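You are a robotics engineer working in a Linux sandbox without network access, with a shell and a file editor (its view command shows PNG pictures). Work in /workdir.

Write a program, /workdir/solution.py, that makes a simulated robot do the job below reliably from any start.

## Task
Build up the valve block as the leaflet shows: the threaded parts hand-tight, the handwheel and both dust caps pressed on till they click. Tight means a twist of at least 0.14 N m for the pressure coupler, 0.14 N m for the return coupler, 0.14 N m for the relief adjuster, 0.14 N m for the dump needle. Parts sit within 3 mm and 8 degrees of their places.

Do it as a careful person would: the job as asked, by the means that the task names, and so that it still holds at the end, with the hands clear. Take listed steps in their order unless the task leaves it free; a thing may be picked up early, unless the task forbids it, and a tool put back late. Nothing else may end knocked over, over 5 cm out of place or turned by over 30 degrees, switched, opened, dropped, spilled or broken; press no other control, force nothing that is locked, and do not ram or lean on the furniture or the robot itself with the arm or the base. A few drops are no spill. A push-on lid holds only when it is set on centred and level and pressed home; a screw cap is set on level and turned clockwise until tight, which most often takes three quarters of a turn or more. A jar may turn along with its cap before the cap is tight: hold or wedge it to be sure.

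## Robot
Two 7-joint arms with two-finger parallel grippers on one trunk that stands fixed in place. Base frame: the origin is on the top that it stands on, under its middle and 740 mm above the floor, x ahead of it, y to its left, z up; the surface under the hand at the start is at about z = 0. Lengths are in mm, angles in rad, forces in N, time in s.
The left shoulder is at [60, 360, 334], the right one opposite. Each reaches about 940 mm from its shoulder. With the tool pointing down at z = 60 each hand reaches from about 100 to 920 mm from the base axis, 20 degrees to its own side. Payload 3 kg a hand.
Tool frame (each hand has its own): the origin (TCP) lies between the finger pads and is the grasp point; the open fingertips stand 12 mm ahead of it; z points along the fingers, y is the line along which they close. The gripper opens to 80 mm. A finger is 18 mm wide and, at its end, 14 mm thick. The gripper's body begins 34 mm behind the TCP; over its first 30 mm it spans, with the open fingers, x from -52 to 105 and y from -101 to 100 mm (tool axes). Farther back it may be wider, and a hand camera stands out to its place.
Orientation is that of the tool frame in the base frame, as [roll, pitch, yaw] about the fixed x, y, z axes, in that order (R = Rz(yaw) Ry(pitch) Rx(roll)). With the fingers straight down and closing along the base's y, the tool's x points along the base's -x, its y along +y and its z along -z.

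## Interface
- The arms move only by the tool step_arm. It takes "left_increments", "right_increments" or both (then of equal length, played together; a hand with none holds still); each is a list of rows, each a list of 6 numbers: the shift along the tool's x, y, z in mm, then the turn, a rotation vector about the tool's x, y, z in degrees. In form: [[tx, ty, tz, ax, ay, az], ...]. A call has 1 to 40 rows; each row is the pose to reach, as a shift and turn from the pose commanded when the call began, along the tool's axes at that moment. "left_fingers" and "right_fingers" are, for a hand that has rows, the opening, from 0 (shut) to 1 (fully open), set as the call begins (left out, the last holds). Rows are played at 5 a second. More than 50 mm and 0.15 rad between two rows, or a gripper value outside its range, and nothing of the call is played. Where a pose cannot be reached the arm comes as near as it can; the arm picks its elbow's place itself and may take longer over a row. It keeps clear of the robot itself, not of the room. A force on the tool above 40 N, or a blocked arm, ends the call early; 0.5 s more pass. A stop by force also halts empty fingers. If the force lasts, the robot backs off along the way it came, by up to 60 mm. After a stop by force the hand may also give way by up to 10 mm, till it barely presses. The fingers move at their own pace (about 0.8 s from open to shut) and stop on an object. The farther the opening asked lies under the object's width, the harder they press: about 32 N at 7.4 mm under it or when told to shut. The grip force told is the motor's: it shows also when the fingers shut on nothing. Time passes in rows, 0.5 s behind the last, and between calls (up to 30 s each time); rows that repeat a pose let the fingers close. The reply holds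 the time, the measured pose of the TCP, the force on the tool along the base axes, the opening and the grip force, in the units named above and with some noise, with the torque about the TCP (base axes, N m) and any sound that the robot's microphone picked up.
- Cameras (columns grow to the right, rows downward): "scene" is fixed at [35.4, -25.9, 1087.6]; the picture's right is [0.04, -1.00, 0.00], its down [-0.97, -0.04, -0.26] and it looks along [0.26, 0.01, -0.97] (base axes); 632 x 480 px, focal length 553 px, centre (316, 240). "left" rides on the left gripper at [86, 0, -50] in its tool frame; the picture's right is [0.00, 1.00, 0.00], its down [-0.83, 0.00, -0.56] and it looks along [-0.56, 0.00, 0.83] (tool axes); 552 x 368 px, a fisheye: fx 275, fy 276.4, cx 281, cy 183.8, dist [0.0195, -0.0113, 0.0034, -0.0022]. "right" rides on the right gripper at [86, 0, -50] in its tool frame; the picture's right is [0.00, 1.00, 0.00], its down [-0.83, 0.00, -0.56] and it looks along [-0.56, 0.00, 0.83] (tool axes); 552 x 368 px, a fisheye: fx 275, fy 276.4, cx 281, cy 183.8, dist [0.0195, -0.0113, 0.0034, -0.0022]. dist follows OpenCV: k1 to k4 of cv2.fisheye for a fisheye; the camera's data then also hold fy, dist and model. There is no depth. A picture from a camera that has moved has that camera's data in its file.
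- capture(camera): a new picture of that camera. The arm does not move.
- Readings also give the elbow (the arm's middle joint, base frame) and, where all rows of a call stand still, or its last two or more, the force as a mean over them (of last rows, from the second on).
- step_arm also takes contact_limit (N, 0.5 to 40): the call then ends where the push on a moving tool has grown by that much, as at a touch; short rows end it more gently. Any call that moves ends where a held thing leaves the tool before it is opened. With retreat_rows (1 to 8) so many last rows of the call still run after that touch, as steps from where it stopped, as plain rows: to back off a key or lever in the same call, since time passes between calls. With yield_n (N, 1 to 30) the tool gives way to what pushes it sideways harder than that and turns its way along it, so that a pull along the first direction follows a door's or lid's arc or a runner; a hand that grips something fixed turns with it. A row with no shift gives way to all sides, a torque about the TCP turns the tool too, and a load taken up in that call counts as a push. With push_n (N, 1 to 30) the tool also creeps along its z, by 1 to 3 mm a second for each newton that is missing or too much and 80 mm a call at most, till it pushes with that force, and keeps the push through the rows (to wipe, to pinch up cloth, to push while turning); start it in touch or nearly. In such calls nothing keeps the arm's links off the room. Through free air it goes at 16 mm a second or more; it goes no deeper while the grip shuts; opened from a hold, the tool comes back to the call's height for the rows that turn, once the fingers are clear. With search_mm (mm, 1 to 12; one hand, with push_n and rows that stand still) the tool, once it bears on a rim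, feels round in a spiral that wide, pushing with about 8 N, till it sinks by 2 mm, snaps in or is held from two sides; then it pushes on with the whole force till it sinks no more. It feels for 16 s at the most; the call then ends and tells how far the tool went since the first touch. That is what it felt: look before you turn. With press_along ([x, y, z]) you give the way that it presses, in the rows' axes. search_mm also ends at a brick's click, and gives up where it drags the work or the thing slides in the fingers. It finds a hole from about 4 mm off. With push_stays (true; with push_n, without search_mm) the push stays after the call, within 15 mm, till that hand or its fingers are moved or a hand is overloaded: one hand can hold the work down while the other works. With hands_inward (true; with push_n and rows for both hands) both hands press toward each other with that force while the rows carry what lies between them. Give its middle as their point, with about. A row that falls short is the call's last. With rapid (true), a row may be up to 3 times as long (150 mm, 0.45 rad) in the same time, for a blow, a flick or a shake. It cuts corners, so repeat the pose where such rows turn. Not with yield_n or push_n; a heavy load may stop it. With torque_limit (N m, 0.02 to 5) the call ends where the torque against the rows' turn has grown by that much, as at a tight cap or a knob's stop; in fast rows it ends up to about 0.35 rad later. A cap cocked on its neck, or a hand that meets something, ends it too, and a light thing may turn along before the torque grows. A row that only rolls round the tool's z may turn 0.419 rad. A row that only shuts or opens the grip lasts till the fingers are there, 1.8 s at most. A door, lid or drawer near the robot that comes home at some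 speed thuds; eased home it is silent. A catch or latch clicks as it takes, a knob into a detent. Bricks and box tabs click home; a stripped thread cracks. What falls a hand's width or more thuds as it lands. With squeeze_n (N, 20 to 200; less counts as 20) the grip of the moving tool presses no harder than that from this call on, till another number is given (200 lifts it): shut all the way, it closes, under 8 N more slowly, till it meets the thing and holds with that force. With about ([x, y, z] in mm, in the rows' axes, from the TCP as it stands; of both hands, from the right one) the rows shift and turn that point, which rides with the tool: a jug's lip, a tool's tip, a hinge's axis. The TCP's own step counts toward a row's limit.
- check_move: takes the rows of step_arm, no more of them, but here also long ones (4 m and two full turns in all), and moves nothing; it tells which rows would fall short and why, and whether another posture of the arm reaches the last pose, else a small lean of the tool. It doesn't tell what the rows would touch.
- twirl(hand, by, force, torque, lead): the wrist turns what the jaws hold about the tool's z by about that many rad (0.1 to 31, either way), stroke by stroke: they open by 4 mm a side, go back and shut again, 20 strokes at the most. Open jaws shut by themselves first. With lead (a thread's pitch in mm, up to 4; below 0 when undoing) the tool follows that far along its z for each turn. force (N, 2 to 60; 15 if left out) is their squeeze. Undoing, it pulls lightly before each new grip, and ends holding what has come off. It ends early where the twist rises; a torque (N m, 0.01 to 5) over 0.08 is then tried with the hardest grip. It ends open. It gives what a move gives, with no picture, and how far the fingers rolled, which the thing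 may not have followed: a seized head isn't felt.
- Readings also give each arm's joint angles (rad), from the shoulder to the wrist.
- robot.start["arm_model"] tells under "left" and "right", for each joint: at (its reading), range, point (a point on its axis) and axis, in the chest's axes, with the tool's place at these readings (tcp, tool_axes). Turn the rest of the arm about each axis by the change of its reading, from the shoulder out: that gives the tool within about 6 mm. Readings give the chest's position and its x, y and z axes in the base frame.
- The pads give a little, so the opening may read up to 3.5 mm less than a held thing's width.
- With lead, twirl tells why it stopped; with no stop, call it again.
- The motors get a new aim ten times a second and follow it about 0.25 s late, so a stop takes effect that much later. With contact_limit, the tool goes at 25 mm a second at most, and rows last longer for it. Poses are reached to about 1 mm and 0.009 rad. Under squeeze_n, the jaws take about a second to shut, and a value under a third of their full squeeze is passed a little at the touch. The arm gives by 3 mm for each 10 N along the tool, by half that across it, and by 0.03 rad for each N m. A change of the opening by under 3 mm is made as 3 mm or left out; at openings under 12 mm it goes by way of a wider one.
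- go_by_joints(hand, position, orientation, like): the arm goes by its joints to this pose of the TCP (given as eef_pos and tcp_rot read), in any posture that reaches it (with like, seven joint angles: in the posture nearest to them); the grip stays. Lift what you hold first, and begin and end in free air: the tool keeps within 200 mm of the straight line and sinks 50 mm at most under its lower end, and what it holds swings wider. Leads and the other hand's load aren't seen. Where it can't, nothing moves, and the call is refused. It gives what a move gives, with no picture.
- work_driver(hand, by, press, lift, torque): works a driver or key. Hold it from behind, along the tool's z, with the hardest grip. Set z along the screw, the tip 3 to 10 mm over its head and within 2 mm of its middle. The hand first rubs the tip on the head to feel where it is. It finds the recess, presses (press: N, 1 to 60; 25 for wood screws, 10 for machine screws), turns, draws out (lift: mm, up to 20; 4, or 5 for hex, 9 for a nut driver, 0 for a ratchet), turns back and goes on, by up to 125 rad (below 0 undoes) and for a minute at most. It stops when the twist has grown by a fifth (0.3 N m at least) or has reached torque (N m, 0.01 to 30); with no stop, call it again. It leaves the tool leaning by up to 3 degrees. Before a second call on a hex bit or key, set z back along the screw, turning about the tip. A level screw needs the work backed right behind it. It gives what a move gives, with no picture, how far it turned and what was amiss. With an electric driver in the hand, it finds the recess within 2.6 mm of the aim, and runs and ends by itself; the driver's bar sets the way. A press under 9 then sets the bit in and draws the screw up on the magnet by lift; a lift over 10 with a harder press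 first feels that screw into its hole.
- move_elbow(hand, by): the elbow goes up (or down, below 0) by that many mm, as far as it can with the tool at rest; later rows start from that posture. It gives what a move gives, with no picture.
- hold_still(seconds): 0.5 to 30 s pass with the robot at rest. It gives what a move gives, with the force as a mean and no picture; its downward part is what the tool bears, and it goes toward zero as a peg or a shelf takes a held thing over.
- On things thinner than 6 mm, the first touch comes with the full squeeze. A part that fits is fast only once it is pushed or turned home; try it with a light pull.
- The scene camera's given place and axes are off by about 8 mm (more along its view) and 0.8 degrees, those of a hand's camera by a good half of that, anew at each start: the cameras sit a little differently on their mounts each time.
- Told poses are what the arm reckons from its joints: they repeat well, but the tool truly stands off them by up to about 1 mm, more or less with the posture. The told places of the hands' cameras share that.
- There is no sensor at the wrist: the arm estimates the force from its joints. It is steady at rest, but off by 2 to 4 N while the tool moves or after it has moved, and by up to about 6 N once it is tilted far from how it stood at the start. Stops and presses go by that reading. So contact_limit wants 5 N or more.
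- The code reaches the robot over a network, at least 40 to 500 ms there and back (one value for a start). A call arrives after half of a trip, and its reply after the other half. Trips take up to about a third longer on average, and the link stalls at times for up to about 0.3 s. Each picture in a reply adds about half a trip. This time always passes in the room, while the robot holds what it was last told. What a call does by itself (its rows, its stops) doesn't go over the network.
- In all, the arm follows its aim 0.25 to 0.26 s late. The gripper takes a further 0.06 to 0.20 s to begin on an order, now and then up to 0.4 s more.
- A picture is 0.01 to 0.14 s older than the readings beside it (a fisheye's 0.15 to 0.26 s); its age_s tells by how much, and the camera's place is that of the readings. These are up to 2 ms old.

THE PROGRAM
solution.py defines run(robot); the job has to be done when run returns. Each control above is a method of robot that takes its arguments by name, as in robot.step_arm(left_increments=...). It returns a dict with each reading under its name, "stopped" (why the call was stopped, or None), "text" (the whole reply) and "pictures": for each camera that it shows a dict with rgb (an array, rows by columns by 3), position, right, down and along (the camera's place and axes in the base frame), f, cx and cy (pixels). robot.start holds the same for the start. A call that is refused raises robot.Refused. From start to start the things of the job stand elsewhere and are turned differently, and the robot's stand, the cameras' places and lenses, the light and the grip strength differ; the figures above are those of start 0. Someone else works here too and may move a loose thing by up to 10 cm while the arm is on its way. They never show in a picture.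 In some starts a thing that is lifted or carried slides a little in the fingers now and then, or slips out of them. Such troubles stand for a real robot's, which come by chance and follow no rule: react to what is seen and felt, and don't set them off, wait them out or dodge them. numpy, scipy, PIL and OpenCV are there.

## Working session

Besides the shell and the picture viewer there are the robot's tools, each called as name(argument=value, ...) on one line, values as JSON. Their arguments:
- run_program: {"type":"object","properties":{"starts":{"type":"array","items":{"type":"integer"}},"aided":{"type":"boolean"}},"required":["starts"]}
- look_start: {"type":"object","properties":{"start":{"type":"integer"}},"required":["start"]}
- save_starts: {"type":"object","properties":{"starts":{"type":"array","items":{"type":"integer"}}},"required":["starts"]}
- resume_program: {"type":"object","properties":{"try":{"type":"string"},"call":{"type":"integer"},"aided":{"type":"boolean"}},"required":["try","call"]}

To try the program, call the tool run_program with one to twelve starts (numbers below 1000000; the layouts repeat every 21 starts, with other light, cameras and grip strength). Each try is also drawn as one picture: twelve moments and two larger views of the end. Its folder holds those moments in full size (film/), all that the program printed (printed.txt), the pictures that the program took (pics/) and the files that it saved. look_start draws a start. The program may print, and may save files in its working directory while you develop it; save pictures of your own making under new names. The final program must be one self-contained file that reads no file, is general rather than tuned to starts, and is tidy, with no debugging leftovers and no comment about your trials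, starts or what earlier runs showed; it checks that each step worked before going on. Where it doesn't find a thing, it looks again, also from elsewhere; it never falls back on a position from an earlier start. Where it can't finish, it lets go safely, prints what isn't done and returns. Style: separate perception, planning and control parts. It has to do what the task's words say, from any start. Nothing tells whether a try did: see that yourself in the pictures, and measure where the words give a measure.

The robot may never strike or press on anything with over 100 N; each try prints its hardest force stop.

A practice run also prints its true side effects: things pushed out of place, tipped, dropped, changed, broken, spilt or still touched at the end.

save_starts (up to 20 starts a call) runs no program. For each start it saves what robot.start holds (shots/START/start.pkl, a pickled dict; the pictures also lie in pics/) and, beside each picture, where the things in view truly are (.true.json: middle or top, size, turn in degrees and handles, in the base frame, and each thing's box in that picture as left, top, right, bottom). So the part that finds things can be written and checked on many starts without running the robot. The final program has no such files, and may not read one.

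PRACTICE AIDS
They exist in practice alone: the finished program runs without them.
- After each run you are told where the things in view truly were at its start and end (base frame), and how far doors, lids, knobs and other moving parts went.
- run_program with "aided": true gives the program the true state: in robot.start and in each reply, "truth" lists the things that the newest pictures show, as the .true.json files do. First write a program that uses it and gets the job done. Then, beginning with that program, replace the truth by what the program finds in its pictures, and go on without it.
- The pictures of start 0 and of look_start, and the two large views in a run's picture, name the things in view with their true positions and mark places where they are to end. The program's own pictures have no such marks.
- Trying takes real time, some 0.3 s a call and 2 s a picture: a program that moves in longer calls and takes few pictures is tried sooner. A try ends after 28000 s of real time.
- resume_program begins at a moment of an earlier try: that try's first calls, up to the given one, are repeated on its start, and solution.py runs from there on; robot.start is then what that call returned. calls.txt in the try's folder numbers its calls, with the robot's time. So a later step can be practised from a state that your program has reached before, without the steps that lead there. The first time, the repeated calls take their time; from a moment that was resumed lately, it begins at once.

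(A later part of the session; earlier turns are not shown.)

```bash
cd /workdir; cat src/00_head.py src/20_view.py
```

```text
"""Builds up the valve block as its leaflet shows.

Layout of this file: geometry and the catalogue of parts, perception, planning, control, the job.
Lengths are in mm, in the robot's base frame unless a name says otherwise; angles in degrees,
joint angles in rad.
"""
from dataclasses import dataclass, field

import cv2
import numpy as np
from scipy import ndimage
from scipy.optimize import least_squares
from scipy.sparse.csgraph import dijkstra
from scipy.spatial.transform import Rotation

HANDS = ("left", "right")
UP = np.array([0.0, 0.0, 1.0])
DOWN = np.diag([-1.0, 1.0, -1.0])            # fingers down, hand camera on the robot's side
RANDOM = np.random.default_rng(0)


class Trouble(Exception):
    """A step did not work out; the message says which and how."""


# ======================================================================================
# Geometry
# ======================================================================================

def turn(axis, degrees):
    return Rotation.from_euler(axis, degrees, degrees=True).as_matrix()


def unit(v):
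    v = np.asarray(v, float)
    return v / np.maximum(np.linalg.norm(v, axis=-1, keepdims=True), 1e-9)


def nearest_rotation(matrix):
    u, _, vt = np.linalg.svd(matrix)
    return u @ vt


def frame_along(axis):
    """A rotation whose third column is this axis, and whose second column is level."""
    side = np.cross(UP, axis)
    side = unit(side) if np.linalg.norm(side) > 1e-4 else np.array([0.0, 1.0, 0.0])
    return np.column_stack([np.cross(side, axis), side, axis])


def angle_between(a, b):
    return float(np.degrees(np.arccos(np.clip(unit(a) @ unit(b), -1, 1))))


@dataclass
class Pose:
    p: np.ndarray
    R: np.ndarray

    def __matmul__(self, other):
        return Pose(self.p + self.R @ other.p, self.R @ other.R)

    def apply(self, points):
        return np.asarray(points, float) @ self.R.T + self.p

    def inverse(self):
        return Pose(-self.R.T @ self.p, self.R.T)

    def shifted(self, by):
        return Pose(self.p + by, self.R)

    @property
    def z(self):
        return self.R[:, 2]


@dataclass
class Solid:
    """A box with rounded upright edges; with the largest rounding it is a cylinder."""
    pose: Pose
    half: tuple
    rounding: float = 0.0


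def box(frame, low, high, rounding=0.0):
    low, high = np.array(low, float), np.array(high, float)
    return Solid(Pose(frame.apply((low + high) / 2), frame.R), tuple((high - low) / 2), rounding)


def cylinder(frame, radius, low, high):
    return box(frame, (-radius, -radius, low), (radius, radius, high), radius)


def level(x, y, z=0.0, yaw=0.0):
    return Pose(np.array([x, y, z], float), turn("z", yaw))


def distance_to(solids, points):
    """Signed distance from each point to the nearest of the solids."""
    nearest = np.full(points.shape[:-1], np.inf)
    for solid in solids:
        local = np.abs((points - solid.pose.p) @ solid.pose.R) - solid.half
        x, y, z = local[..., 0] + solid.rounding, local[..., 1] + solid.rounding, local[..., 2]
        flat = np.hypot(np.maximum(x, 0), np.maximum(y, 0)) + np.minimum(np.maximum(x, y), 0) - solid.rounding
        gap = np.hypot(np.maximum(flat, 0), np.maximum(z, 0)) + np.minimum(np.maximum(flat, z), 0)
        nearest = np.minimum(nearest, gap)
    return nearest




def first_hit(solids, origin, rays):
    """How far each unit ray goes till it meets one of the solids, and which one it meets."""
    depth, which = np.full(rays.shape[:-1], np.inf), np.full(rays.shape[:-1], -1)
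    for index, solid in enumerate(solids):
        start, way = (origin - solid.pose.p) @ solid.pose.R, rays @ solid.pose.R + 1e-12
        a, b = (-start - solid.half) / way, (-start + solid.half) / way
        enter, leave = np.minimum(a, b), np.maximum(a, b)
        enter = np.maximum(np.maximum(enter[..., 0], enter[..., 1]), enter[..., 2])
        leave = np.minimum(np.minimum(leave[..., 0], leave[..., 1]), leave[..., 2])
        if solid.rounding == solid.half[0]:
            flat = way[..., 0] ** 2 + way[..., 1] ** 2
            middle = -(way[..., :2] @ start[:2]) / flat
            chord = np.sqrt(np.maximum(middle ** 2 - (start[:2] @ start[:2] - solid.rounding ** 2) / flat, 0))
            enter, leave = np.maximum(enter, middle - chord), np.minimum(leave, middle + chord)
        met = (enter < leave) & (enter > 0) & (enter < depth)
        depth[met], which[met] = enter[met], index
    return depth, which


# ======================================================================================
# Perception: pictures, and fitting outlines to their edges
# ======================================================================================

def sample(image, pixels):
    """The image's values at these places, which may lie between pixels; zero outside."""
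    flat = np.ascontiguousarray(pixels, np.float32).reshape(1, -1, 2)
    pieces = [cv2.remap(image, flat[:, i:i + 30000], None, cv2.INTER_LINEAR)[0] for i in range(0, flat.shape[1], 30000)]
    return np.concatenate(pieces or [image[0, :0]]).reshape(pixels.shape[:-1] + image.shape[2:])


class View:
    """A picture with the camera that took it."""

    def __init__(self, name, picture):
        self.name = name
        axes = np.array([picture["right"], picture["down"], picture["along"]], float).T
        self.told = self.camera = Pose(np.array(picture["position"], float), nearest_rotation(axes))
        self.focal = np.array([picture["f"], picture.get("fy", picture["f"])])
        self.centre = np.array([picture["cx"], picture["cy"]])
        self.fisheye = list(picture["dist"])[::-1] + [1] if picture.get("model") == "fisheye" else None
        self.rgb = cv2.GaussianBlur(np.asarray(picture["rgb"], np.float32), (0, 0), 0.8)
        self.slopes = [cv2.Sobel(self.rgb, -1, dx, 1 - dx, scale=1 / 8) for dx in (1, 0)]
        self.grain = max(float(np.median(np.linalg.norm(self.slopes[0][::3, ::3], axis=-1))), 0.8)
        self.open = cv2.erode((self.rgb.max(-1) > 2).astype(np.float32), np.ones((5, 5)), borderValue=0)

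    def lens(self, points):
        """Pixels of points that are given in the camera's own frame."""
        if self.fisheye is None:
            return points[..., :2] / np.maximum(points[..., 2:], 1e-3) * self.focal + self.centre
        aside = np.maximum(np.hypot(points[..., 0], points[..., 1]), 1e-9)
        angle = np.arctan2(aside, points[..., 2])
        bent = angle * np.polyval(self.fisheye, np.minimum(angle, 1.3) ** 2)
        return points[..., :2] * (bent / aside)[..., None] * self.focal + self.centre

    def project(self, points):
        return self.lens((points - self.camera.p) @ self.camera.R)

    def rays(self, pixels):
        flat = (pixels - self.centre) / self.focal
        if self.fisheye is None:
            return unit(np.concatenate([flat, np.ones_like(flat[..., :1])], -1)) @ self.camera.R.T
        angle = bent = np.maximum(np.linalg.norm(flat, axis=-1, keepdims=True), 1e-9)
        for _ in range(3):
            angle = bent / np.polyval(self.fisheye, np.minimum(angle, 1.3) ** 2)
        return np.concatenate([flat * np.sin(angle) / bent, np.cos(angle)], -1) @ self.camera.R.T

    def mask_spheres(self, centres, radii):
        """Leave out what these spheres hide."""
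        distances = np.linalg.norm(centres - self.camera.p, axis=1)
        for pixel, distance, radius in zip(self.project(centres), distances, radii):
            if distance > radius and np.abs(pixel).max() < 5000:
                size = 1.08 * self.focal[0] * np.arcsin(radius / distance)
                cv2.circle(self.open, tuple(int(v) for v in pixel), int(size) + 2, 0, -1)

    def sees(self, points, solids=()):
        """Which points lie in the open part of the picture with none of the solids before them."""
        towards = points - self.camera.p
        free = first_hit(solids, self.camera.p, unit(towards))[0] > np.linalg.norm(towards, axis=-1) - 2
        return free & (sample(self.open, self.project(points)) > 0.9)

    def edge_across(self, pixels, normals):
        """Strength, in units of the grain, of the edges that run across these normals."""
        dx, dy = (sample(slope, pixels) for slope in self.slopes)
        across = np.linalg.norm(dx * normals[..., :1] + dy * normals[..., 1:], axis=-1)
        along = np.linalg.norm(dy * normals[..., :1] - dx * normals[..., 1:], axis=-1)
        return np.maximum(across - along, 0) / self.grain

    def edges_near(self, pixels, normals, reach):
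        """For each pixel the offset along its normal to the best edge, and a weight for it."""
        offsets = np.arange(-reach - 1, reach + 1.01, 0.5)
        strength = self.edge_across(pixels[:, None] + offsets[:, None] * normals[:, None], normals[:, None])
        before, here, after = strength[:, :-2], strength[:, 1:-1], strength[:, 2:]
        merit = np.sqrt(here) * ((here >= before) & (here > after)) * np.exp(-0.5 * (offsets[1:-1] / reach) ** 2)
        best = (np.arange(len(pixels)), merit.argmax(1))
        shift = 0.25 * (after - before)[best] / np.maximum((2 * here - before - after)[best], 1e-6)
        return offsets[1:-1][best[1]] + np.clip(shift, -0.25, 0.25), np.clip((merit[best] ** 2 - 1.5) / 5, 0, 1)


def ring(radius, z, x=0.0, y=0.0, step=2.5):
    """An outline is an array of points, each with its tangent. This one is a level circle."""
    angles = np.linspace(0, 2 * np.pi, max(8, int(2 * np.pi * radius / step)), endpoint=False)
    c, s, zero = np.cos(angles), np.sin(angles), np.zeros_like(angles)
    return np.c_[x + radius * c, y + radius * s, zero + z, -s, c, zero]


def line(start, end, step=5.0):
    way = np.subtract(end, start)
    count = max(1, round(np.linalg.norm(way) / step))
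    return np.c_[start + way * (np.arange(count)[:, None] + 0.5) / count, np.tile(unit(way), (count, 1))]


def rectangle(half_x, half_y, z, corner):
    """The straight sides of a level rectangle whose corners are cut."""
    return np.vstack([line((s * half_x, corner - half_y, z), (s * half_x, half_y - corner, z)) for s in (1, -1)]
                     + [line((corner - half_x, s * half_y, z), (half_x - corner, s * half_y, z)) for s in (1, -1)])


def trace(view, pose, outline):
    """Pixels and normals of an outline that stands at this pose in the camera's frame."""
    pixels = view.lens(pose.apply(outline[:, :3]))
    along = unit(view.lens(pose.apply(outline[:, :3] + 0.2 * outline[:, 3:])) - pixels)
    return pixels, along[:, ::-1] * (1, -1)


def align(views, outlines, place, guess, leeway, reaches):
    """Fit figures so that outlines fall on the edges of their views, one outline for each view.

    place(figures) gives the outlines' poses in their cameras' frames, outlines(poses) what can be seen
    of them there. Returns the figures, and for each view the share of its outline that found an edge.
    """
    figures, leeway = np.array(guess, float), np.asarray(leeway, float)
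    for reach in reaches:
        poses, pulls = place(figures), []
        for view, pose, outline in zip(views, poses, outlines(poses)):
            pixels, normals = trace(view, pose, outline)
            offsets, weights = view.edges_near(pixels, normals, reach)
            pulls.append((outline[:, :3], normals, pixels + normals * offsets[:, None], weights))

        def misses(trial):
            return np.concatenate([((view.lens(pose.apply(points)) - targets) * normals).sum(1)
                                   for view, pose, (points, normals, targets, _) in zip(views, place(trial), pulls)])

        miss, weights = misses(figures), np.concatenate([pull[3] for pull in pulls])
        slope = np.array([(misses(figures + 0.05 * step) - miss) / 0.05 for step in np.eye(len(figures))]).T
        change = np.zeros(len(figures))
        for _ in range(4):
            trust = weights / (1 + ((miss + slope @ change) / (0.35 * reach)) ** 2)
            change = -np.linalg.solve(slope.T * trust @ slope + np.diag(leeway ** -2.0),
                                      slope.T * trust @ miss + (figures - guess) * leeway ** -2.0)
        figures = figures + change
    found = np.split(weights * (np.abs(miss + slope @ change) < 1), np.cumsum([len(pull[3]) for pull in pulls])[:-1])
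    return figures, np.array([share.mean() if len(share) else 0.0 for share in found])


def nudged(figures):
    """A small motion, from three shifts and a rotation vector in degrees."""
    return Pose(np.array(figures[:3], float), cv2.Rodrigues(np.radians(np.array(figures[3:6], float)))[0])
```

```bash
cd /workdir; cat src/40_kin.py dev/rig0.py
```

```text
# ======================================================================================
# Planning: the robot's body
# ======================================================================================

def rod(start, end, radius, count):
    """A row of spheres, each as x, y, z, radius."""
    return np.c_[np.linspace(start, end, count), np.full(count, radius)]


LINK_A = (0, 0, 0, 82.5, -82.5, 0, 88)       # modified Denavit-Hartenberg figures of an arm
LINK_D = (0, 0, 316, 0, 384, 0, 0)
LINK_TWIST = (0, -90, 90, 90, -90, 90, 90)
JOINT_SIGN = {"left": (-1, 1, -1, -1, -1, -1, -1), "right": (1, 1, 1, -1, 1, -1, 1)}
JOINT_ZERO = (0, 0, 0, 0, 0, np.pi, 0)
TOOL_LENGTH = 207.0
LINK_SPHERES = (
    np.r_[rod((0, -75, 0), (0, -30, 0), 58, 2), rod((0, -15, -65), (0, 0, -170), 58, 3)],
    np.r_[rod((0, 0, 30), (0, 0, 75), 58, 2), rod((0, -65, 15), (0, -170, 0), 58, 3)],
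    np.r_[rod((0, 0, -110), (30, 10, -50), 58, 2), rod((82, 20, 0), (82, 60, 0), 55, 2)],
    np.r_[rod((0, 0, 20), (0, 0, 60), 55, 2), rod((-50, 50, 10), (-82, 95, 0), 58, 2)],
    np.r_[rod((0, 0, -230), (0, 35, -185), 56, 2), rod((0, 75, -145), (0, 95, -55), 36, 4),
          rod((0, 45, 0), (0, 80, 0), 52, 2)],
    np.r_[[(0, 0, 0, 50)], rod((85, -10, 0), (85, 38, 0), 48, 2)],
    rod((0, 0, 45), (0, 0, 72), 47, 2),
)
HAND_SPHERES = np.r_[
    rod((0, -86, -50), (0, 86, -50), 17, 11), rod((0, -80, -68), (0, 80, -68), 24, 8),
    rod((0, -78, -88), (0, 78, -88), 25, 7), rod((-38, 0, -57), (-38, 0, -74), 19, 2),
    rod((0, -65, -130), (0, 65, -130), 28, 2), rod((35, 0, -92), (72, 0, -74), 9, 4),
    rod((93, -7, -62), (93, 7, -62), 20, 2)]
FINGER_SPHERES = np.array([(-3, 7, 5, 7), (3, 7, 5, 7), (-3, 7, -3, 7), (3, 7, -3, 7),
                           (0, 14, -14, 10), (0, 18, -27, 11)], float)
FINGERTIP = 12.0                             # how far the fingertips stand ahead of the TCP
ARM_MARGIN, HAND_MARGIN = 8.0, 3.0


def gripper_spheres(width):
    """The hand and its fingers at this opening, in the tool frame."""
    finger = FINGER_SPHERES + (0, width / 2, 0, 0)
    return np.r_[HAND_SPHERES + (0, 0, 0, HAND_MARGIN), finger, finger * (1, -1, 1, 1)]


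class Chain:
    """Kinematics of one arm, for many postures at once."""

    def __init__(self, hand, start):
        model = start["arm_model"][hand]
        self.sign = np.array(JOINT_SIGN[hand])
        self.low, self.high = np.array(model["range"]).T
        self.shoulder = np.array(model["point"][0]) + start["chest position"]
        self.twists = [turn("x", twist) for twist in LINK_TWIST]
        self.tool_turn = np.eye(3)
        self.tool_turn = self.frames([model["at"]])[1][0, 7].T @ nearest_rotation(np.array(model["tool_axes"]).T)

    def frames(self, postures):
        """Origins and axes of the seven links and of the tool."""
        angles = np.asarray(postures, float) * self.sign + JOINT_ZERO
        count = len(angles)
        origins, axes = np.empty((count, 8, 3)), np.empty((count, 8, 3, 3))
        p, R = np.tile(self.shoulder, (count, 1)), np.tile(np.eye(3), (count, 1, 1))
        for j in range(7):
            R = (R.reshape(-1, 3) @ self.twists[j]).reshape(-1, 3, 3)
            p = p + LINK_A[j] * R[..., 0] + LINK_D[j] * R[..., 2]
            c, s = np.cos(angles[:, j, None]), np.sin(angles[:, j, None])
            R = np.stack([c * R[..., 0] + s * R[..., 1], c * R[..., 1] - s * R[..., 0], R[..., 2]], -1)
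            origins[:, j], axes[:, j] = p, R
        origins[:, 7], axes[:, 7] = p + TOOL_LENGTH * R[..., 2], R @ self.tool_turn
        return origins, axes

    def tool(self, posture):
        origins, axes = self.frames([posture])
        return Pose(origins[0, 7], axes[0, 7])

    def spheres(self, postures, tool_spheres):
        """Centres (per posture), radii and link numbers of the spheres that cover arm and tool."""
        origins, axes = self.frames(postures)
        groups = [s + (0, 0, 0, ARM_MARGIN) for s in LINK_SPHERES] + [tool_spheres]
        centres = [origins[:, j, None] + s[:, :3] @ axes[:, j].transpose(0, 2, 1) for j, s in enumerate(groups)]
        links = np.concatenate([np.full(len(s), j) for j, s in enumerate(groups)])
        return np.concatenate(centres, 1), np.concatenate(groups)[:, 3], links

    def room(self, postures):
        """How far the joint nearest to its end is from it."""
        return np.minimum(postures - self.low, self.high - postures).min(-1)

    def solve(self, p, R, seeds, steps=40, centring=0.3):
        """Postures near the seeds that bring the tool to these poses, and which of them do."""
        q = np.array(seeds, float)
        low, high = self.low + 0.03, self.high - 0.03
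        for step in range(steps):
            origins, axes = self.frames(q)
            miss = np.c_[(p - origins[:, 7]) / 300,
                         Rotation.from_matrix(R @ axes[:, 7].transpose(0, 2, 1)).as_rotvec()]
            pivots = axes[:, :7, :, 2] * self.sign[:, None]
            jacobian = np.concatenate([np.cross(pivots, origins[:, 7:] - origins[:, :7]) / 300, pivots], 2)
            urge = np.clip(low + 0.5 - q, 0, None) - np.clip(q - high + 0.5, 0, None)
            urge *= centring * (step < steps - 6)
            free = np.ones_like(q)
            for _ in range(2):
                jt = jacobian * free[..., None]
                j = jt.transpose(0, 2, 1)
                pull = np.linalg.solve(j @ jt + 1e-3 * np.eye(6), miss[..., None] - j @ urge[..., None])
                change = urge * free + (jt @ pull)[..., 0]
                free *= ~(((q <= low) & (change < 0)) | ((q >= high) & (change > 0)))
            change *= np.minimum(1, 0.5 / (np.abs(change).max(1, keepdims=True) + 1e-9))
            q = np.clip(q + change, low, high)
        return q, np.linalg.norm(miss, axis=1) < 0.003

    def seeds(self, points):
        """Random postures that face these points roughly, elbow up."""
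        towards = np.asarray(points) - self.shoulder
        count = len(towards)
        q = RANDOM.uniform((-0.7, -0.3, -0.7, 1.8, -2.6, -0.2, -3.3), (0.7, 0.8, 0.7, 2.9, 2.6, 1.3, 1.8), (count, 7))
        q[:, 0] += self.sign[0] * np.arctan2(towards[:, 1], towards[:, 0])
        q[:, 4] *= RANDOM.choice([0.2, 1.0], count)
        return np.clip(q, self.low + 0.1, self.high - 0.1)


def foot_solids(shoulder):
    """The fixed foot of an arm."""
    foot = level(shoulder[0], shoulder[1])
    return [cylinder(foot, 73, 0, 45), cylinder(foot, 66, 0, 90), cylinder(foot, 59, 0, 145),
            box(foot, (-155, -97, 0), (25, 97, 16), 25), box(foot, (-145, -76, 0), (10, 76, 80), 25),
            box(foot, (-105, -62, 0), (0, 62, 120), 25)]


def mast_solids():
    """The camera mast between the arms."""
    foot = level(8, 0)
    return [cylinder(foot, 52, 0, 52), cylinder(foot, 40, 0, 100), box(foot, (-105, -28, 96), (72, 28, 117)),
            cylinder(Pose(foot.p + 117 * UP, turn("y", -13)), 18, 0, 900)]


class Space:
    """Where one arm may be: clear of the bench, the solids, the other arm and itself."""

    def __init__(self, chain, tool_spheres, solids, other_arm):
        self.chain, self.tool_spheres, self.solids, self.other_arm = chain, tool_spheres, solids, other_arm

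    def tool_clearance(self, p, R):
        centres = p[:, None] + self.tool_spheres[:, :3] @ R.transpose(0, 2, 1)
        return (self._gaps(centres) - self.tool_spheres[:, 3]).min(1)

    def clearance(self, postures):
        centres, radii, links = self.chain.spheres(postures, self.tool_spheres)
        outer, wrist, inner = links >= 2, links >= 4, links <= 1
        forearm = np.flatnonzero(links == 4)[:5]
        other, other_radii = self.other_arm
        return np.min([
            (self._gaps(centres[:, outer]) - radii[outer]).min(1),
            self._between(centres[:, wrist], radii[wrist], centres[:, inner], radii[inner] - ARM_MARGIN),
            self._between(centres[:, links == 7], radii[links == 7], centres[:, forearm], radii[forearm] - 20),
            self._between(centres[:, outer], radii[outer], other[None], other_radii)], 0)

    def _gaps(self, centres):
        bounds = np.minimum(centres[..., 0] + 330, 1000 - np.abs(centres[..., 1]))
        return np.minimum(np.minimum(distance_to(self.solids, centres), centres[..., 2]), bounds)

    @staticmethod
    def _between(a, a_radii, b, b_radii):
        squares = (a * a).sum(-1)[:, :, None] + (b * b).sum(-1)[:, None] - 2 * a @ b.transpose(0, 2, 1)
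        return (np.sqrt(np.maximum(squares, 0)) - a_radii[:, None] - b_radii).min((1, 2))

    def route(self, start, goal, margin):
        """Postures from start to goal with straight, clear joint moves between them, or None."""
        ends = np.array([start, goal])
        end_gaps = np.minimum(self.clearance(ends) - 1, margin)

        def needed(postures):
            away = np.abs(postures[:, None] - ends).max(-1)
            return np.minimum((end_gaps + 40 * away).min(1), margin)

        def clear(a, b):
            postures = np.linspace(a, b, int(np.abs(b - a).max() / 0.035) + 2)
            return (self.clearance(postures) >= needed(postures)).all()

        if clear(start, goal):
            return [goal]
        for count, spread in ((150, 0.35), (400, 0.7)):
            along = np.clip(RANDOM.uniform(-0.3, 1.3, (count, 1)), 0, 1)
            nodes = start + along * (goal - start) + RANDOM.normal(0, spread, (count, 7)) * RANDOM.random((count, 1))
            nodes = np.clip(nodes, self.chain.low + 0.06, self.chain.high - 0.06)
            nodes = np.r_[ends, nodes[self.clearance(nodes) >= needed(nodes)]]
            cost = np.linalg.norm((nodes[:, None] - nodes) * (1, 1.3, 1, 1, 0.6, 0.6, 0.4), axis=2) + 0.2
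            checked = set()
            for _ in range(300):
                before = dijkstra(cost, indices=0, return_predecessors=True)[1]
                if before[1] < 0:
                    break
                path = [1]
                while path[0] != 0:
                    path.insert(0, before[path[0]])
                for a, b in zip(path, path[1:]):
                    if (a, b) not in checked and not clear(nodes[a], nodes[b]):
                        cost[a, b] = cost[b, a] = 0
                        break
                    checked.add((a, b))
                else:
                    return list(nodes[path[1:]])
        return None


import pickle,time
np.set_printoptions(precision=2,suppress=True,linewidth=200)
PARK=np.array([-1.0,-0.3,0,1.9,0,1.5,0])
def other(h): return HANDS[1-HANDS.index(h)]
class Rig:
    def __init__(s,robot):
        s.robot=robot; s.now=robot.start; s.chain={h:Chain(h,robot.start) for h in HANDS}
        s.aim={h:s.pose(h) for h in HANDS}; s.shots=[]; s.truth={}
        s.fixed=mast_solids()+foot_solids(s.chain['left'].shoulder)+foot_solids(s.chain['right'].shoulder)
    def pose(s,h): return Pose(np.array(s.now[h+'_eef_pos'],float),Rotation.from_euler('xyz',s.now[h+'_tcp_rot']).as_matrix())
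    def q(s,h): return np.array(s.now[h+'_joint angles'])
    def call(s,name,**k):
        s.now=getattr(s.robot,name)(**k); return s.now
    def extra(s): return {k:v for k,v in s.now.items() if (k not in s.robot.start or k=='stopped') and 'joints allow' not in k and 'mean force' not in k and 'stopped in' not in k and v is not None and k!='truth'}
    def say(s,h,tag): print(f"{s.now['clock']:6.1f} {tag}",h,s.pose(h).p,'off',s.pose(h).p-s.aim[h].p,'F',s.now[h+'_contact_force'],'M',s.now[h+'_moment'],'w',s.now[h+'_width'],s.now[h+'_gripper_force'],s.extra())
    def space(s,h,solids,width,held=None):
        o=other(h); c,r,_=s.chain[o].spheres([s.q(o)],gripper_spheres(80))
        t=gripper_spheres(width)
        if held is not None: t=np.r_[t,held]
        return Space(s.chain[h],t,s.fixed+solids,(c[0],r))
    def travel(s,h,goal,space,pose=None):
        for attempt in range(6):
            path=space.route(s.q(h),goal,15+8*attempt)
            if path is None: continue
            a=s.q(h)
            try:
              for b in path:
                n=int(np.ceil(np.abs(b-a).max()/1.6))
                for q in np.linspace(a,b,n+1)[1:]:
                    T=s.chain[h].tool(q)
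                    if pose is not None and np.allclose(q,goal): T=pose
                    s.call('go_by_joints',hand=h,position=T.p.tolist(),orientation=Rotation.from_matrix(T.R).as_euler('xyz').tolist(),like=q.tolist())
                    s.aim[h]=T
                    if np.abs(s.q(h)-q).max()>0.1 or s.now['stopped']: print('posture differs',q,s.q(h),s.now['stopped'])
                a=b
              return
            except s.robot.Refused as e:
                print('refused',s.q(h),q); s.glide(h,s.aim[h].shifted(40*UP))
        raise Trouble('no route')
    def glide(s,h,T,step=20,width=None,hold=0,**k):
        A=s.aim[h]; d=A.R.T@(T.p-A.p); rv=Rotation.from_matrix(A.R.T@T.R).as_rotvec()
        n=int(max(1,np.ceil(np.linalg.norm(d)/step),np.ceil(np.linalg.norm(rv)/0.14)))
        rows=[(np.r_[d,np.degrees(rv)]*min(1,i/n)).tolist() for i in range(1,n+1+hold)]
        k[h+'_increments']=rows
        if width is not None: k[h+'_fingers']=width/80
        s.call('step_arm',**k)
        s.aim[h]=s.pose(h) if s.now['stopped'] or 'push_n' in k else T
    def fingers(s,h,w,**k): s.glide(h,s.aim[h],width=w,**k)
    def snap(s,h,tag='',still=True):
        if still: s.call('hold_still',seconds=0.5)
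        r=s.robot.capture(camera=h); pic=dict(r['pictures'][h]); pic.update(tag=tag,hand=h,truth=r.get('truth'),now={k:v for k,v in s.now.items() if k not in('truth','pictures','text')})
        s.shots.append(pic); return pic
    def save(s): pickle.dump(s.shots,open('shots.pkl','wb'))
    def options(s,h,space,poses,backs,costs,per=8):
        C=s.chain[h]; p=np.array([T.p for T in poses]); R=np.array([T.R for T in poses]); backs=np.array(backs,float)
        ok=np.flatnonzero((space.tool_clearance(p,R)>0)&(space.tool_clearance(p+backs,R)>0))
        if not len(ok): return []
        i=np.repeat(ok,per); seeds=C.seeds(p[i]); seeds[::per]=s.q(h)
        q,g=C.solve(p[i],R[i],seeds); i,q=i[g],q[g]
        if not len(i): return []
        q2,g=C.solve(p[i]+backs[i],R[i],q,10,0)
        cl=np.minimum(space.clearance(q),space.clearance(q2)); room=np.minimum(C.room(q),C.room(q2))
        g&=(cl>0)&(room>0.06)&(np.abs(q2-q).max(1)<0.6)
        cost=np.array(costs)[i]+np.linalg.norm(q2-s.q(h),axis=1)*0.3+4*np.clip(0.35-room,0,1)+0.1*np.clip(10-cl,0,10)+3*(np.abs(q[:,4])>1.8)
        return sorted([(cost[k],h,i[k],q2[k],q[k]) for k in np.flatnonzero(g)],key=lambda a:a[0])
```

```bash
cd /workdir; cat lib.py g2.py g3.py g4.py; cat dev/e9.py
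```

```text
import pickle,time,sys,glob,json,os
for f in sorted(glob.glob('/workdir/src/[0-4]*.py')): exec(compile(open(f).read(),f,'exec'))
np.set_printoptions(precision=2,suppress=True,linewidth=200)
L=pickle.load(open('/workdir/layouts.pkl','rb'))
START=pickle.load(open('/workdir/shots/0/start.pkl','rb'))
def block_of(layout):
    b=[x for x in L[layout%21] if 'board' in x['name']][0]; return np.array(b['centre'][:2])+[0,235 if 'coup' in b['name'] else -235]
def toolpose(now,h): return Pose(np.array(now[h+'_eef_pos'],float),Rotation.from_euler('xyz',now[h+'_tcp_rot']).as_matrix())
def oldview(s):
    v=View(s['hand'],s); v.tool=toolpose(s['now'],s['hand']); v.tag=s['tag']; v.truth=s['truth']; v.width=s['now'][s['hand']+'_width']; v.raw=s['rgb']
    g=gripper_spheres(v.width)[len(HAND_SPHERES):]; v.mask_spheres(v.tool.apply(g[:,:3]),g[:,3]+2)
    return v
def draw(v,items,k=2,box=None):
    im=cv2.resize(v.raw[...,::-1],None,fx=k,fy=k,interpolation=cv2.INTER_CUBIC)
    for pts,col in items:
        for u in (v.project(pts)+0.5)*k-0.5:
            if np.abs(u).max()<9000: cv2.circle(im,(int(round(u[0])),int(round(u[1]))),0 if k<3 else 1,col,-1)
    return im
def sheet(ims,cols,name='v/a.png'):
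    H=max(i.shape[0] for i in ims); W=max(i.shape[1] for i in ims)
    ims=[cv2.copyMakeBorder(i,0,H-i.shape[0],0,W-i.shape[1],0) for i in ims]
    while len(ims)%cols: ims.append(ims[0]*0)
    cv2.imwrite(name,np.vstack([np.hstack(ims[i:i+cols]) for i in range(0,len(ims),cols)]))
from lib import *
def shapes():
    blk=np.vstack([rectangle(57.5,72.5,60,6)]+[ring(r,60,x,y) for r,x,y in((10.4,28,36),(10.4,28,-36),(12,-28,36),(9.6,-28,-36))])
    pb=np.vstack([rectangle(55,85,20,10)]+[ring(r,20,x,y) for x in(28,-28) for r,y in((7.7,55),(7.7,0),(9.2,-55))])
    cb=np.vstack([rectangle(62,75,24,10)]+[ring(r,24,x,y) for r,x,y in((10.7,32,38),(10.7,32,-38),(12.2,-32,38),(9.7,-32,-38))])
    if os.environ.get('HOLES'): blk=blk[len(rectangle(57.5,72.5,60,6)):]
    return blk,pb,cb
def calibrate(V,bc,shp):
    homes=[level(*bc),level(bc[0],bc[1]+235),level(bc[0],bc[1]-235)]
    sol=[box(homes[0],(-57,-72,0),(57,72,60))]
    pairs=[]
    for v in V:
        for k in range(3):
            o=shp[k][v.sees(homes[k].apply(shp[k][:,:3]),sol)]
            if len(o)>20: pairs.append((v,k,o))
    def place(f):
        m={h:nudged(f[6*i:6*i+6]).inverse() for i,h in enumerate(HANDS)}
        T=[homes[k]@level(f[12+3*k],f[13+3*k],0,f[14+3*k]) for k in range(3)]
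        return [m[v.name]@v.told.inverse()@T[k] for v,k,o in pairs]
    f,sh=align([p[0] for p in pairs],lambda p:[p[2] for p in pairs],place,np.zeros(21),[5,5,5,.6,.6,.6]*2+[5,5,2]*3,(14,10,7,5,3,2,1.5,1.5))
    for v in V: i=HANDS.index(v.name); v.camera=v.told@nudged(f[6*i:6*i+6])
    return f,sh,[homes[k]@level(f[12+3*k],f[13+3*k],0,f[14+3*k]) for k in range(3)]
if __name__=='__main__':
  for st in (0,3,4,7,8,10):
    S=pickle.load(open(f'runs/013_start{st}/shots.pkl','rb')); V=[oldview(s) for s in S if s['tag'] in('block','board')]
    t=time.time(); f,sh,T=calibrate(V,block_of(st),shapes()); print(st,f,np.median(sh).round(2),round(time.time()-t,1))
    if st==0: sheet([draw(v,[(T[k].apply(shapes()[k][:,:3]),(0,0,255)) for k in range(3)]) [::-1,::-1] for v in (V[9],V[11],V[16],V[17])],2)
from g2 import *
ALL=[]
for st in (0,3,4,7,8,10):
    S=pickle.load(open(f'runs/013_start{st}/shots.pkl','rb')); V=[oldview(s) for s in S]
    f,sh,T=calibrate([v for v in V if v.tag in('block','board')],block_of(st),shapes())
    for v in V: i=HANDS.index(v.name); v.camera=v.told@nudged(f[6*i:6*i+6]); v.T=T; v.st=st
    ALL+=V
def stack(k,o,a,b,w,h,normal,mincos=0.5,maxd=260,sol=lambda v:[box(v.T[0],(-56,-71,0),(56,71,59))],frame=None):
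    i,j=np.meshgrid(np.arange(w),np.arange(h)); P=np.array(o)+i[...,None]*np.array(a)+j[...,None]*np.array(b); acc=[]
    for v in ALL:
        F=frame(v) if frame else v.T[k]
        W=F.apply(P); c=W[h//2,w//2]; d=v.camera.p-c
        if np.linalg.norm(d)>maxd or unit(d)@(F.R@normal)<mincos: continue
        ok=v.sees(W[::4,::4],sol(v))
        if ok.mean()<0.25: continue
        im=sample(v.rgb,v.project(W)); im[~np.repeat(np.repeat(ok,4,0),4,1)[:h,:w]]=np.nan; acc.append(im.astype('f2'))
        if len(acc)>24: break
    import warnings; warnings.simplefilter('ignore')
    return np.nan_to_num(np.nanmedian(np.array(acc,'f4'),0)),len(acc)
def ticks(im,k,x0,sx,y0,sy,step=10):
    im=np.clip(255*(im[...,::-1]/255)**0.7,0,255).astype('u1').copy()
    for t in range(-300,300,step):
        u=int((t-x0)*sx*k); cv2.line(im,(u,0),(u,8),(0,255,255)); cv2.putText(im,str(t),(u-8,20),0,0.35,(0,255,255))
        u=int((t-y0)*sy*k); cv2.line(im,(0,u),(8,u),(0,255,255)); cv2.putText(im,str(t),(10,u+4),0,0.35,(0,255,255))
    return im
if __name__=='__main__':
    def radial(k,x,y,z,r0):
        rs=np.arange(r0-2.5,r0+2.5,0.1); an=np.linspace(0,6.283,24,endpoint=False); res=[]
        for v in ALL:
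            if v.tag not in('block','board'): continue
            P=v.T[k].apply(np.stack([x+rs[:,None]*np.cos(an),y+rs[:,None]*np.sin(an),0*rs[:,None]*an+z],-1)); d=v.camera.p-P[0,0]
            if np.linalg.norm(d)>210 or unit(d)[2]<0.75 or not v.sees(P[-1]).all(): continue
            g=np.abs(np.diff(sample(v.rgb,v.project(P)).sum(-1),axis=0)); g=ndimage.gaussian_filter1d(g,2,axis=0); res.append(rs[g.argmax(0)]+0.05)
        m=np.median(res,0); return np.array([x+2*(m*np.cos(an)).mean(),y+2*(m*np.sin(an)).mean(),m.mean(),len(res)])
    for a in ((0,28,36,60,11),(0,28,-36,60,11),(0,-28,36,60,12.5),(0,-28,-36,60,10.3),(1,28,55,20,7.8),(1,-28,0,20,7.8),(1,-28,-55,20,9.4),(1,28,-55,20,9.4),(2,32,38,24,10),(2,32,-38,24,10),(2,-32,38,24,11.5),(2,-32,-38,24,9.3)): print(a,radial(*a))
    def side(k,axis,sg,d0,z):
        ds=np.arange(d0-2.5,d0+2.5,0.1); res=[]
        for v in ALL:
            if v.tag not in('block','board'): continue
            P=np.zeros((len(ds),9,3)); P[...,axis]=sg*ds[:,None]; P[...,1-axis]=np.linspace(-40,40,9); P[...,2]=z; P=v.T[k].apply(P); d=v.camera.p-P[25,4]
            if np.linalg.norm(d)>210 or unit(d)[2]<0.7 or not v.sees(P[-1]).all(): continue
            g=np.abs(np.diff(sample(v.rgb,v.project(P)).sum(-1),axis=0)); g=ndimage.gaussian_filter1d(g,2,axis=0); res.append(np.median(ds[g.argmax(0)]+0.05))
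        return np.percentile(res,[25,50,75]) if res else None
    for k,hs,z in((0,(57,72),60),(1,(55,85),20),(2,(62,75),24)): print(k,[side(k,a,sg,hs[a],z) for a in(0,1) for sg in(1,-1)])
    k=3; ims=[]
    for z in (10,30):
        im,n=stack(0,(80,125,z),(0,-1/k,0),(-1/k,0,0),250*k,160*k,UP,0.6,330); ims.append(ticks(im,k,125,-1,80,-1))
    im,n=stack(0,(-57,125,70),(0,-1/k,0),(0,0,-1/k),250*k,80*k,np.array([-1.,0,0]),0.3,300,lambda v:[]); ims.append(ticks(im,k,125,-1,70,-1))
    sheet(ims,1)
from g3 import *
names=['check poppet','relief poppet','check spring','relief spring','pressure coupler','return coupler','relief adjuster','dump needle','pressure dust cap','return dust cap','dump handwheel']
def target(v):
    n=v.tag.split(' ',1)[1]; c=[t for t in v.truth if t['name']==n]
    return min(c,key=lambda t:angle_between(t['centre']-v.camera.p,v.camera.z)) if c else None
if __name__=='__main__':
  ims=[]; k=6
  for n in names:
    c=[(v.camera.p[2]-target(v)['foot_top_z'][0],i) for i,v in enumerate(ALL) if v.tag=='side '+n and target(v) and target(v)['tilt']==0]
    print(n,np.round(sorted(c)).tolist())
    for _,i in sorted(c)[:1]:
        v=ALL[i]; t=target(v); c=np.array([*t['centre'][:2],t['foot_top_z'][0]]); d=c-v.camera.p; print('   eye',np.hypot(*d[:2]),-d[2]); d[2]=0; a=np.cross(unit(d),UP)
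        i,j=np.meshgrid(np.arange(46*k),np.arange(80*k)); P=c+a*(i[...,None]/k-23)+UP*(72-j[...,None]/k)
        im=cv2.remap(v.raw,v.project(P).astype('f4'),None,cv2.INTER_CUBIC); ims.append(ticks(im,k,-23,1,72,-1,5))
  sheet(ims,6)
GH={'check poppet':36,'relief poppet':36,'check spring':26,'relief spring':26,'pressure coupler':46,'return coupler':39,'relief adjuster':31,'dump needle':36,'pressure dust cap':15,'return dust cap':17,'dump handwheel':15}
CAM=Pose(np.array([85.7,0,-51]),nearest_rotation(np.array([[0,1,0],[-.83,0,-.56],[-.56,0,.83]]).T))
def run(robot):
    g=Rig(robot)
    try: job(g,robot)
    finally: g.save()
def job(g,robot):
    L=pickle.load(open('/workdir/layouts.pkl','rb'))
    t0=robot.start['truth'][0]
    T=[T for T in L.values() if any(x['name']==t0['name'] and np.abs(np.subtract(x['centre'],t0['centre'])).max()<2 for x in T)][0]
    lf=[x for x in T if x['name']=='leaflet'][0]
    b=[x for x in T if 'board' in x['name']][0]; bc=np.array(b['centre'][:2])+[0,235 if 'coup' in b['name'] else -235]
    fixed=[box(level(*bc),(-55,-70,0),(55,70,60)),box(level(*bc),(-70,-115,0),(70,115,10)),box(level(*bc),(-13,-92,0),(13,92,33)),box(level(bc[0],bc[1]+235),(-55,-85,0),(55,85,20)),box(level(bc[0],bc[1]-235),(-62,-75,0),(62,75,24))]
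    F=level(*lf['centre'][:2],0,lf['yaw']+90)@Pose(np.array([-96.,0,0]),turn('y',27))
    fixed.append(box(F,(0,-212,0),(120,212,300)))
    P=[]
    for x in T:
        if x['name'] in GH and not any(np.linalg.norm(y['p'][:2]-x['centre'][:2])<5 for y in P): P.append(dict(name=x['name'],p=np.array([*x['centre'][:2],max(0,x['foot_top_z'][0])]),r=x['size'][0]/2,h=x['size'][2],tilt=x['tilt']))
    def solids(ex=None): return fixed+[cylinder(level(*y['p']),y['r']+(25 if y['tilt'] else 0),0,y['h']) for y in P if y is not ex]
    def park(h):
        if np.abs(g.q(h)-PARK).max()>0.1: g.travel(h,PARK,g.space(h,solids(),80))
    def look(h,at,dist,elev,azs,tag):
        sp=g.space(h,solids(),80)
        Rs=[turn('z',a)@turn('y',elev-56)@DOWN for a in azs]
        poses=[Pose(np.array(at)-dist*(R@CAM.R)[:,2]-R@CAM.p,R) for R in Rs]
        o=[o for o in g.options(h,sp,poses,[60*UP]*len(poses),[0]*len(poses)) if abs(o[4][4])<1.9 and sp.clearance(o[4][None])[0]>4]
        if not o: return False
        _,_,i,q2,q=o[0]
        try:
            if elev<30: g.travel(h,q2,sp,poses[i].shifted(60*UP)); g.glide(h,poses[i],12)
            else: g.travel(h,q,sp,poses[i])
        except Trouble: return False
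        g.snap(h,tag)
        if elev<30: g.glide(h,poses[i].shifted(60*UP),20)
        return True
    mine=lambda h,p: (p[1]>0)==(h=='left')
    for h in HANDS:
        park(other(h)); B=np.array([*bc,60.])
        for dist,el,az in ((170,90,0),(170,85,80),(170,85,-80),(140,56,0),(150,40,50),(150,40,-50),(260,75,20)): look(h,B,dist,el,[az,az+10,az-10,az+20,az-20],'block')
        for s in (1,-1):
            look(h,B+[0,235*s,-40],160,88,range(-60,61,20),'board'); look(h,B+[0,95*s,-40],130,70,[-90*s-20,-90*s,-90*s+20,-45*s],'clamp')
        s=1 if h=='left' else -1
        look(h,[lf['centre'][0],lf['centre'][1]+s*170,80],330,40,[-s*a for a in (50,40,60,30)],'leaflet')
        look(h,[*lf['centre'][:2],100],420,70,range(-40,41,20),'leaflet')
        look(h,[30,0,70],250,35,[-s*a for a in (90,105,120,135)],'mast'); look(h,[60,-s*360,40],420,60,[-s*a for a in (90,105,120,135,150)],'foot')
        for x in P:
            if mine(h,x['p']):
                if not look(h,x['p']+UP*x['h']/2,85,12,range(-180,180,15),'side '+x['name']): look(h,x['p']+UP*x['h']/2,90,25,range(-180,180,15),'side '+x['name'])
        for x in P:
            if not mine(h,x['p']) or x['tilt']: continue
            w=2*x['r']+18; sp=g.space(h,solids(x),w); Y=list(range(-180,180,15))
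            poses=[Pose(x['p']+UP*GH[x['name']],turn('z',y)@DOWN) for y in Y]
            o=[o for o in g.options(h,sp,poses,[55*UP]*len(Y),[0]*len(Y)) if abs(o[4][4])<1.9]
            if not o: continue
            _,_,i,q2,q=o[0]; G=poses[i]
            try: g.travel(h,q2,g.space(h,solids(),80),G.shifted(55*UP))
            except Trouble: continue
            pic=g.snap(h,'pre '+x['name'])
            if not any(t['name']==x['name'] and np.linalg.norm(x['p'][:2]-t['centre'][:2])<3 for t in pic['truth']): print('moved',x,[t for t in pic['truth'] if t['name']==x['name']]); continue
            g.fingers(h,w); g.glide(h,G,12); g.fingers(h,0,hold=3)
            def rel(tag):
                pic=g.snap(h,tag+' '+x['name']); Tl=g.pose(h); t=min([t for t in pic['truth'] if t['name']==x['name']] or [None],key=lambda t:t and np.linalg.norm(Tl.p-t['centre']))
                return tag,g.now[h+'_width'],t and (Tl.inverse().apply(t['centre']).round(0).tolist(),t['tilt'])
            out=[rel('shut')]
            for k,d in enumerate(([0,0,60],[0,0,130],[0,0,75],[0,0,130],[0,0,20])):
                g.glide(h,Pose(G.p+d,G.R),12 if k in(0,4) else 25)
                if g.now['stopped']: out.append((g.now['stopped'],g.pose(h).p-G.p))
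                if k in (1,4) or g.now['stopped']: out.append(rel(str(k)))
                if g.now[h+'_width']<2: break
            print(g.now['clock'],x['name'],out)
            if g.now[h+'_width']>2: g.glide(h,G,4,contact_limit=5)
            g.fingers(h,w,hold=2); g.glide(h,G.shifted(75*UP),15,width=w); g.fingers(h,80)
```

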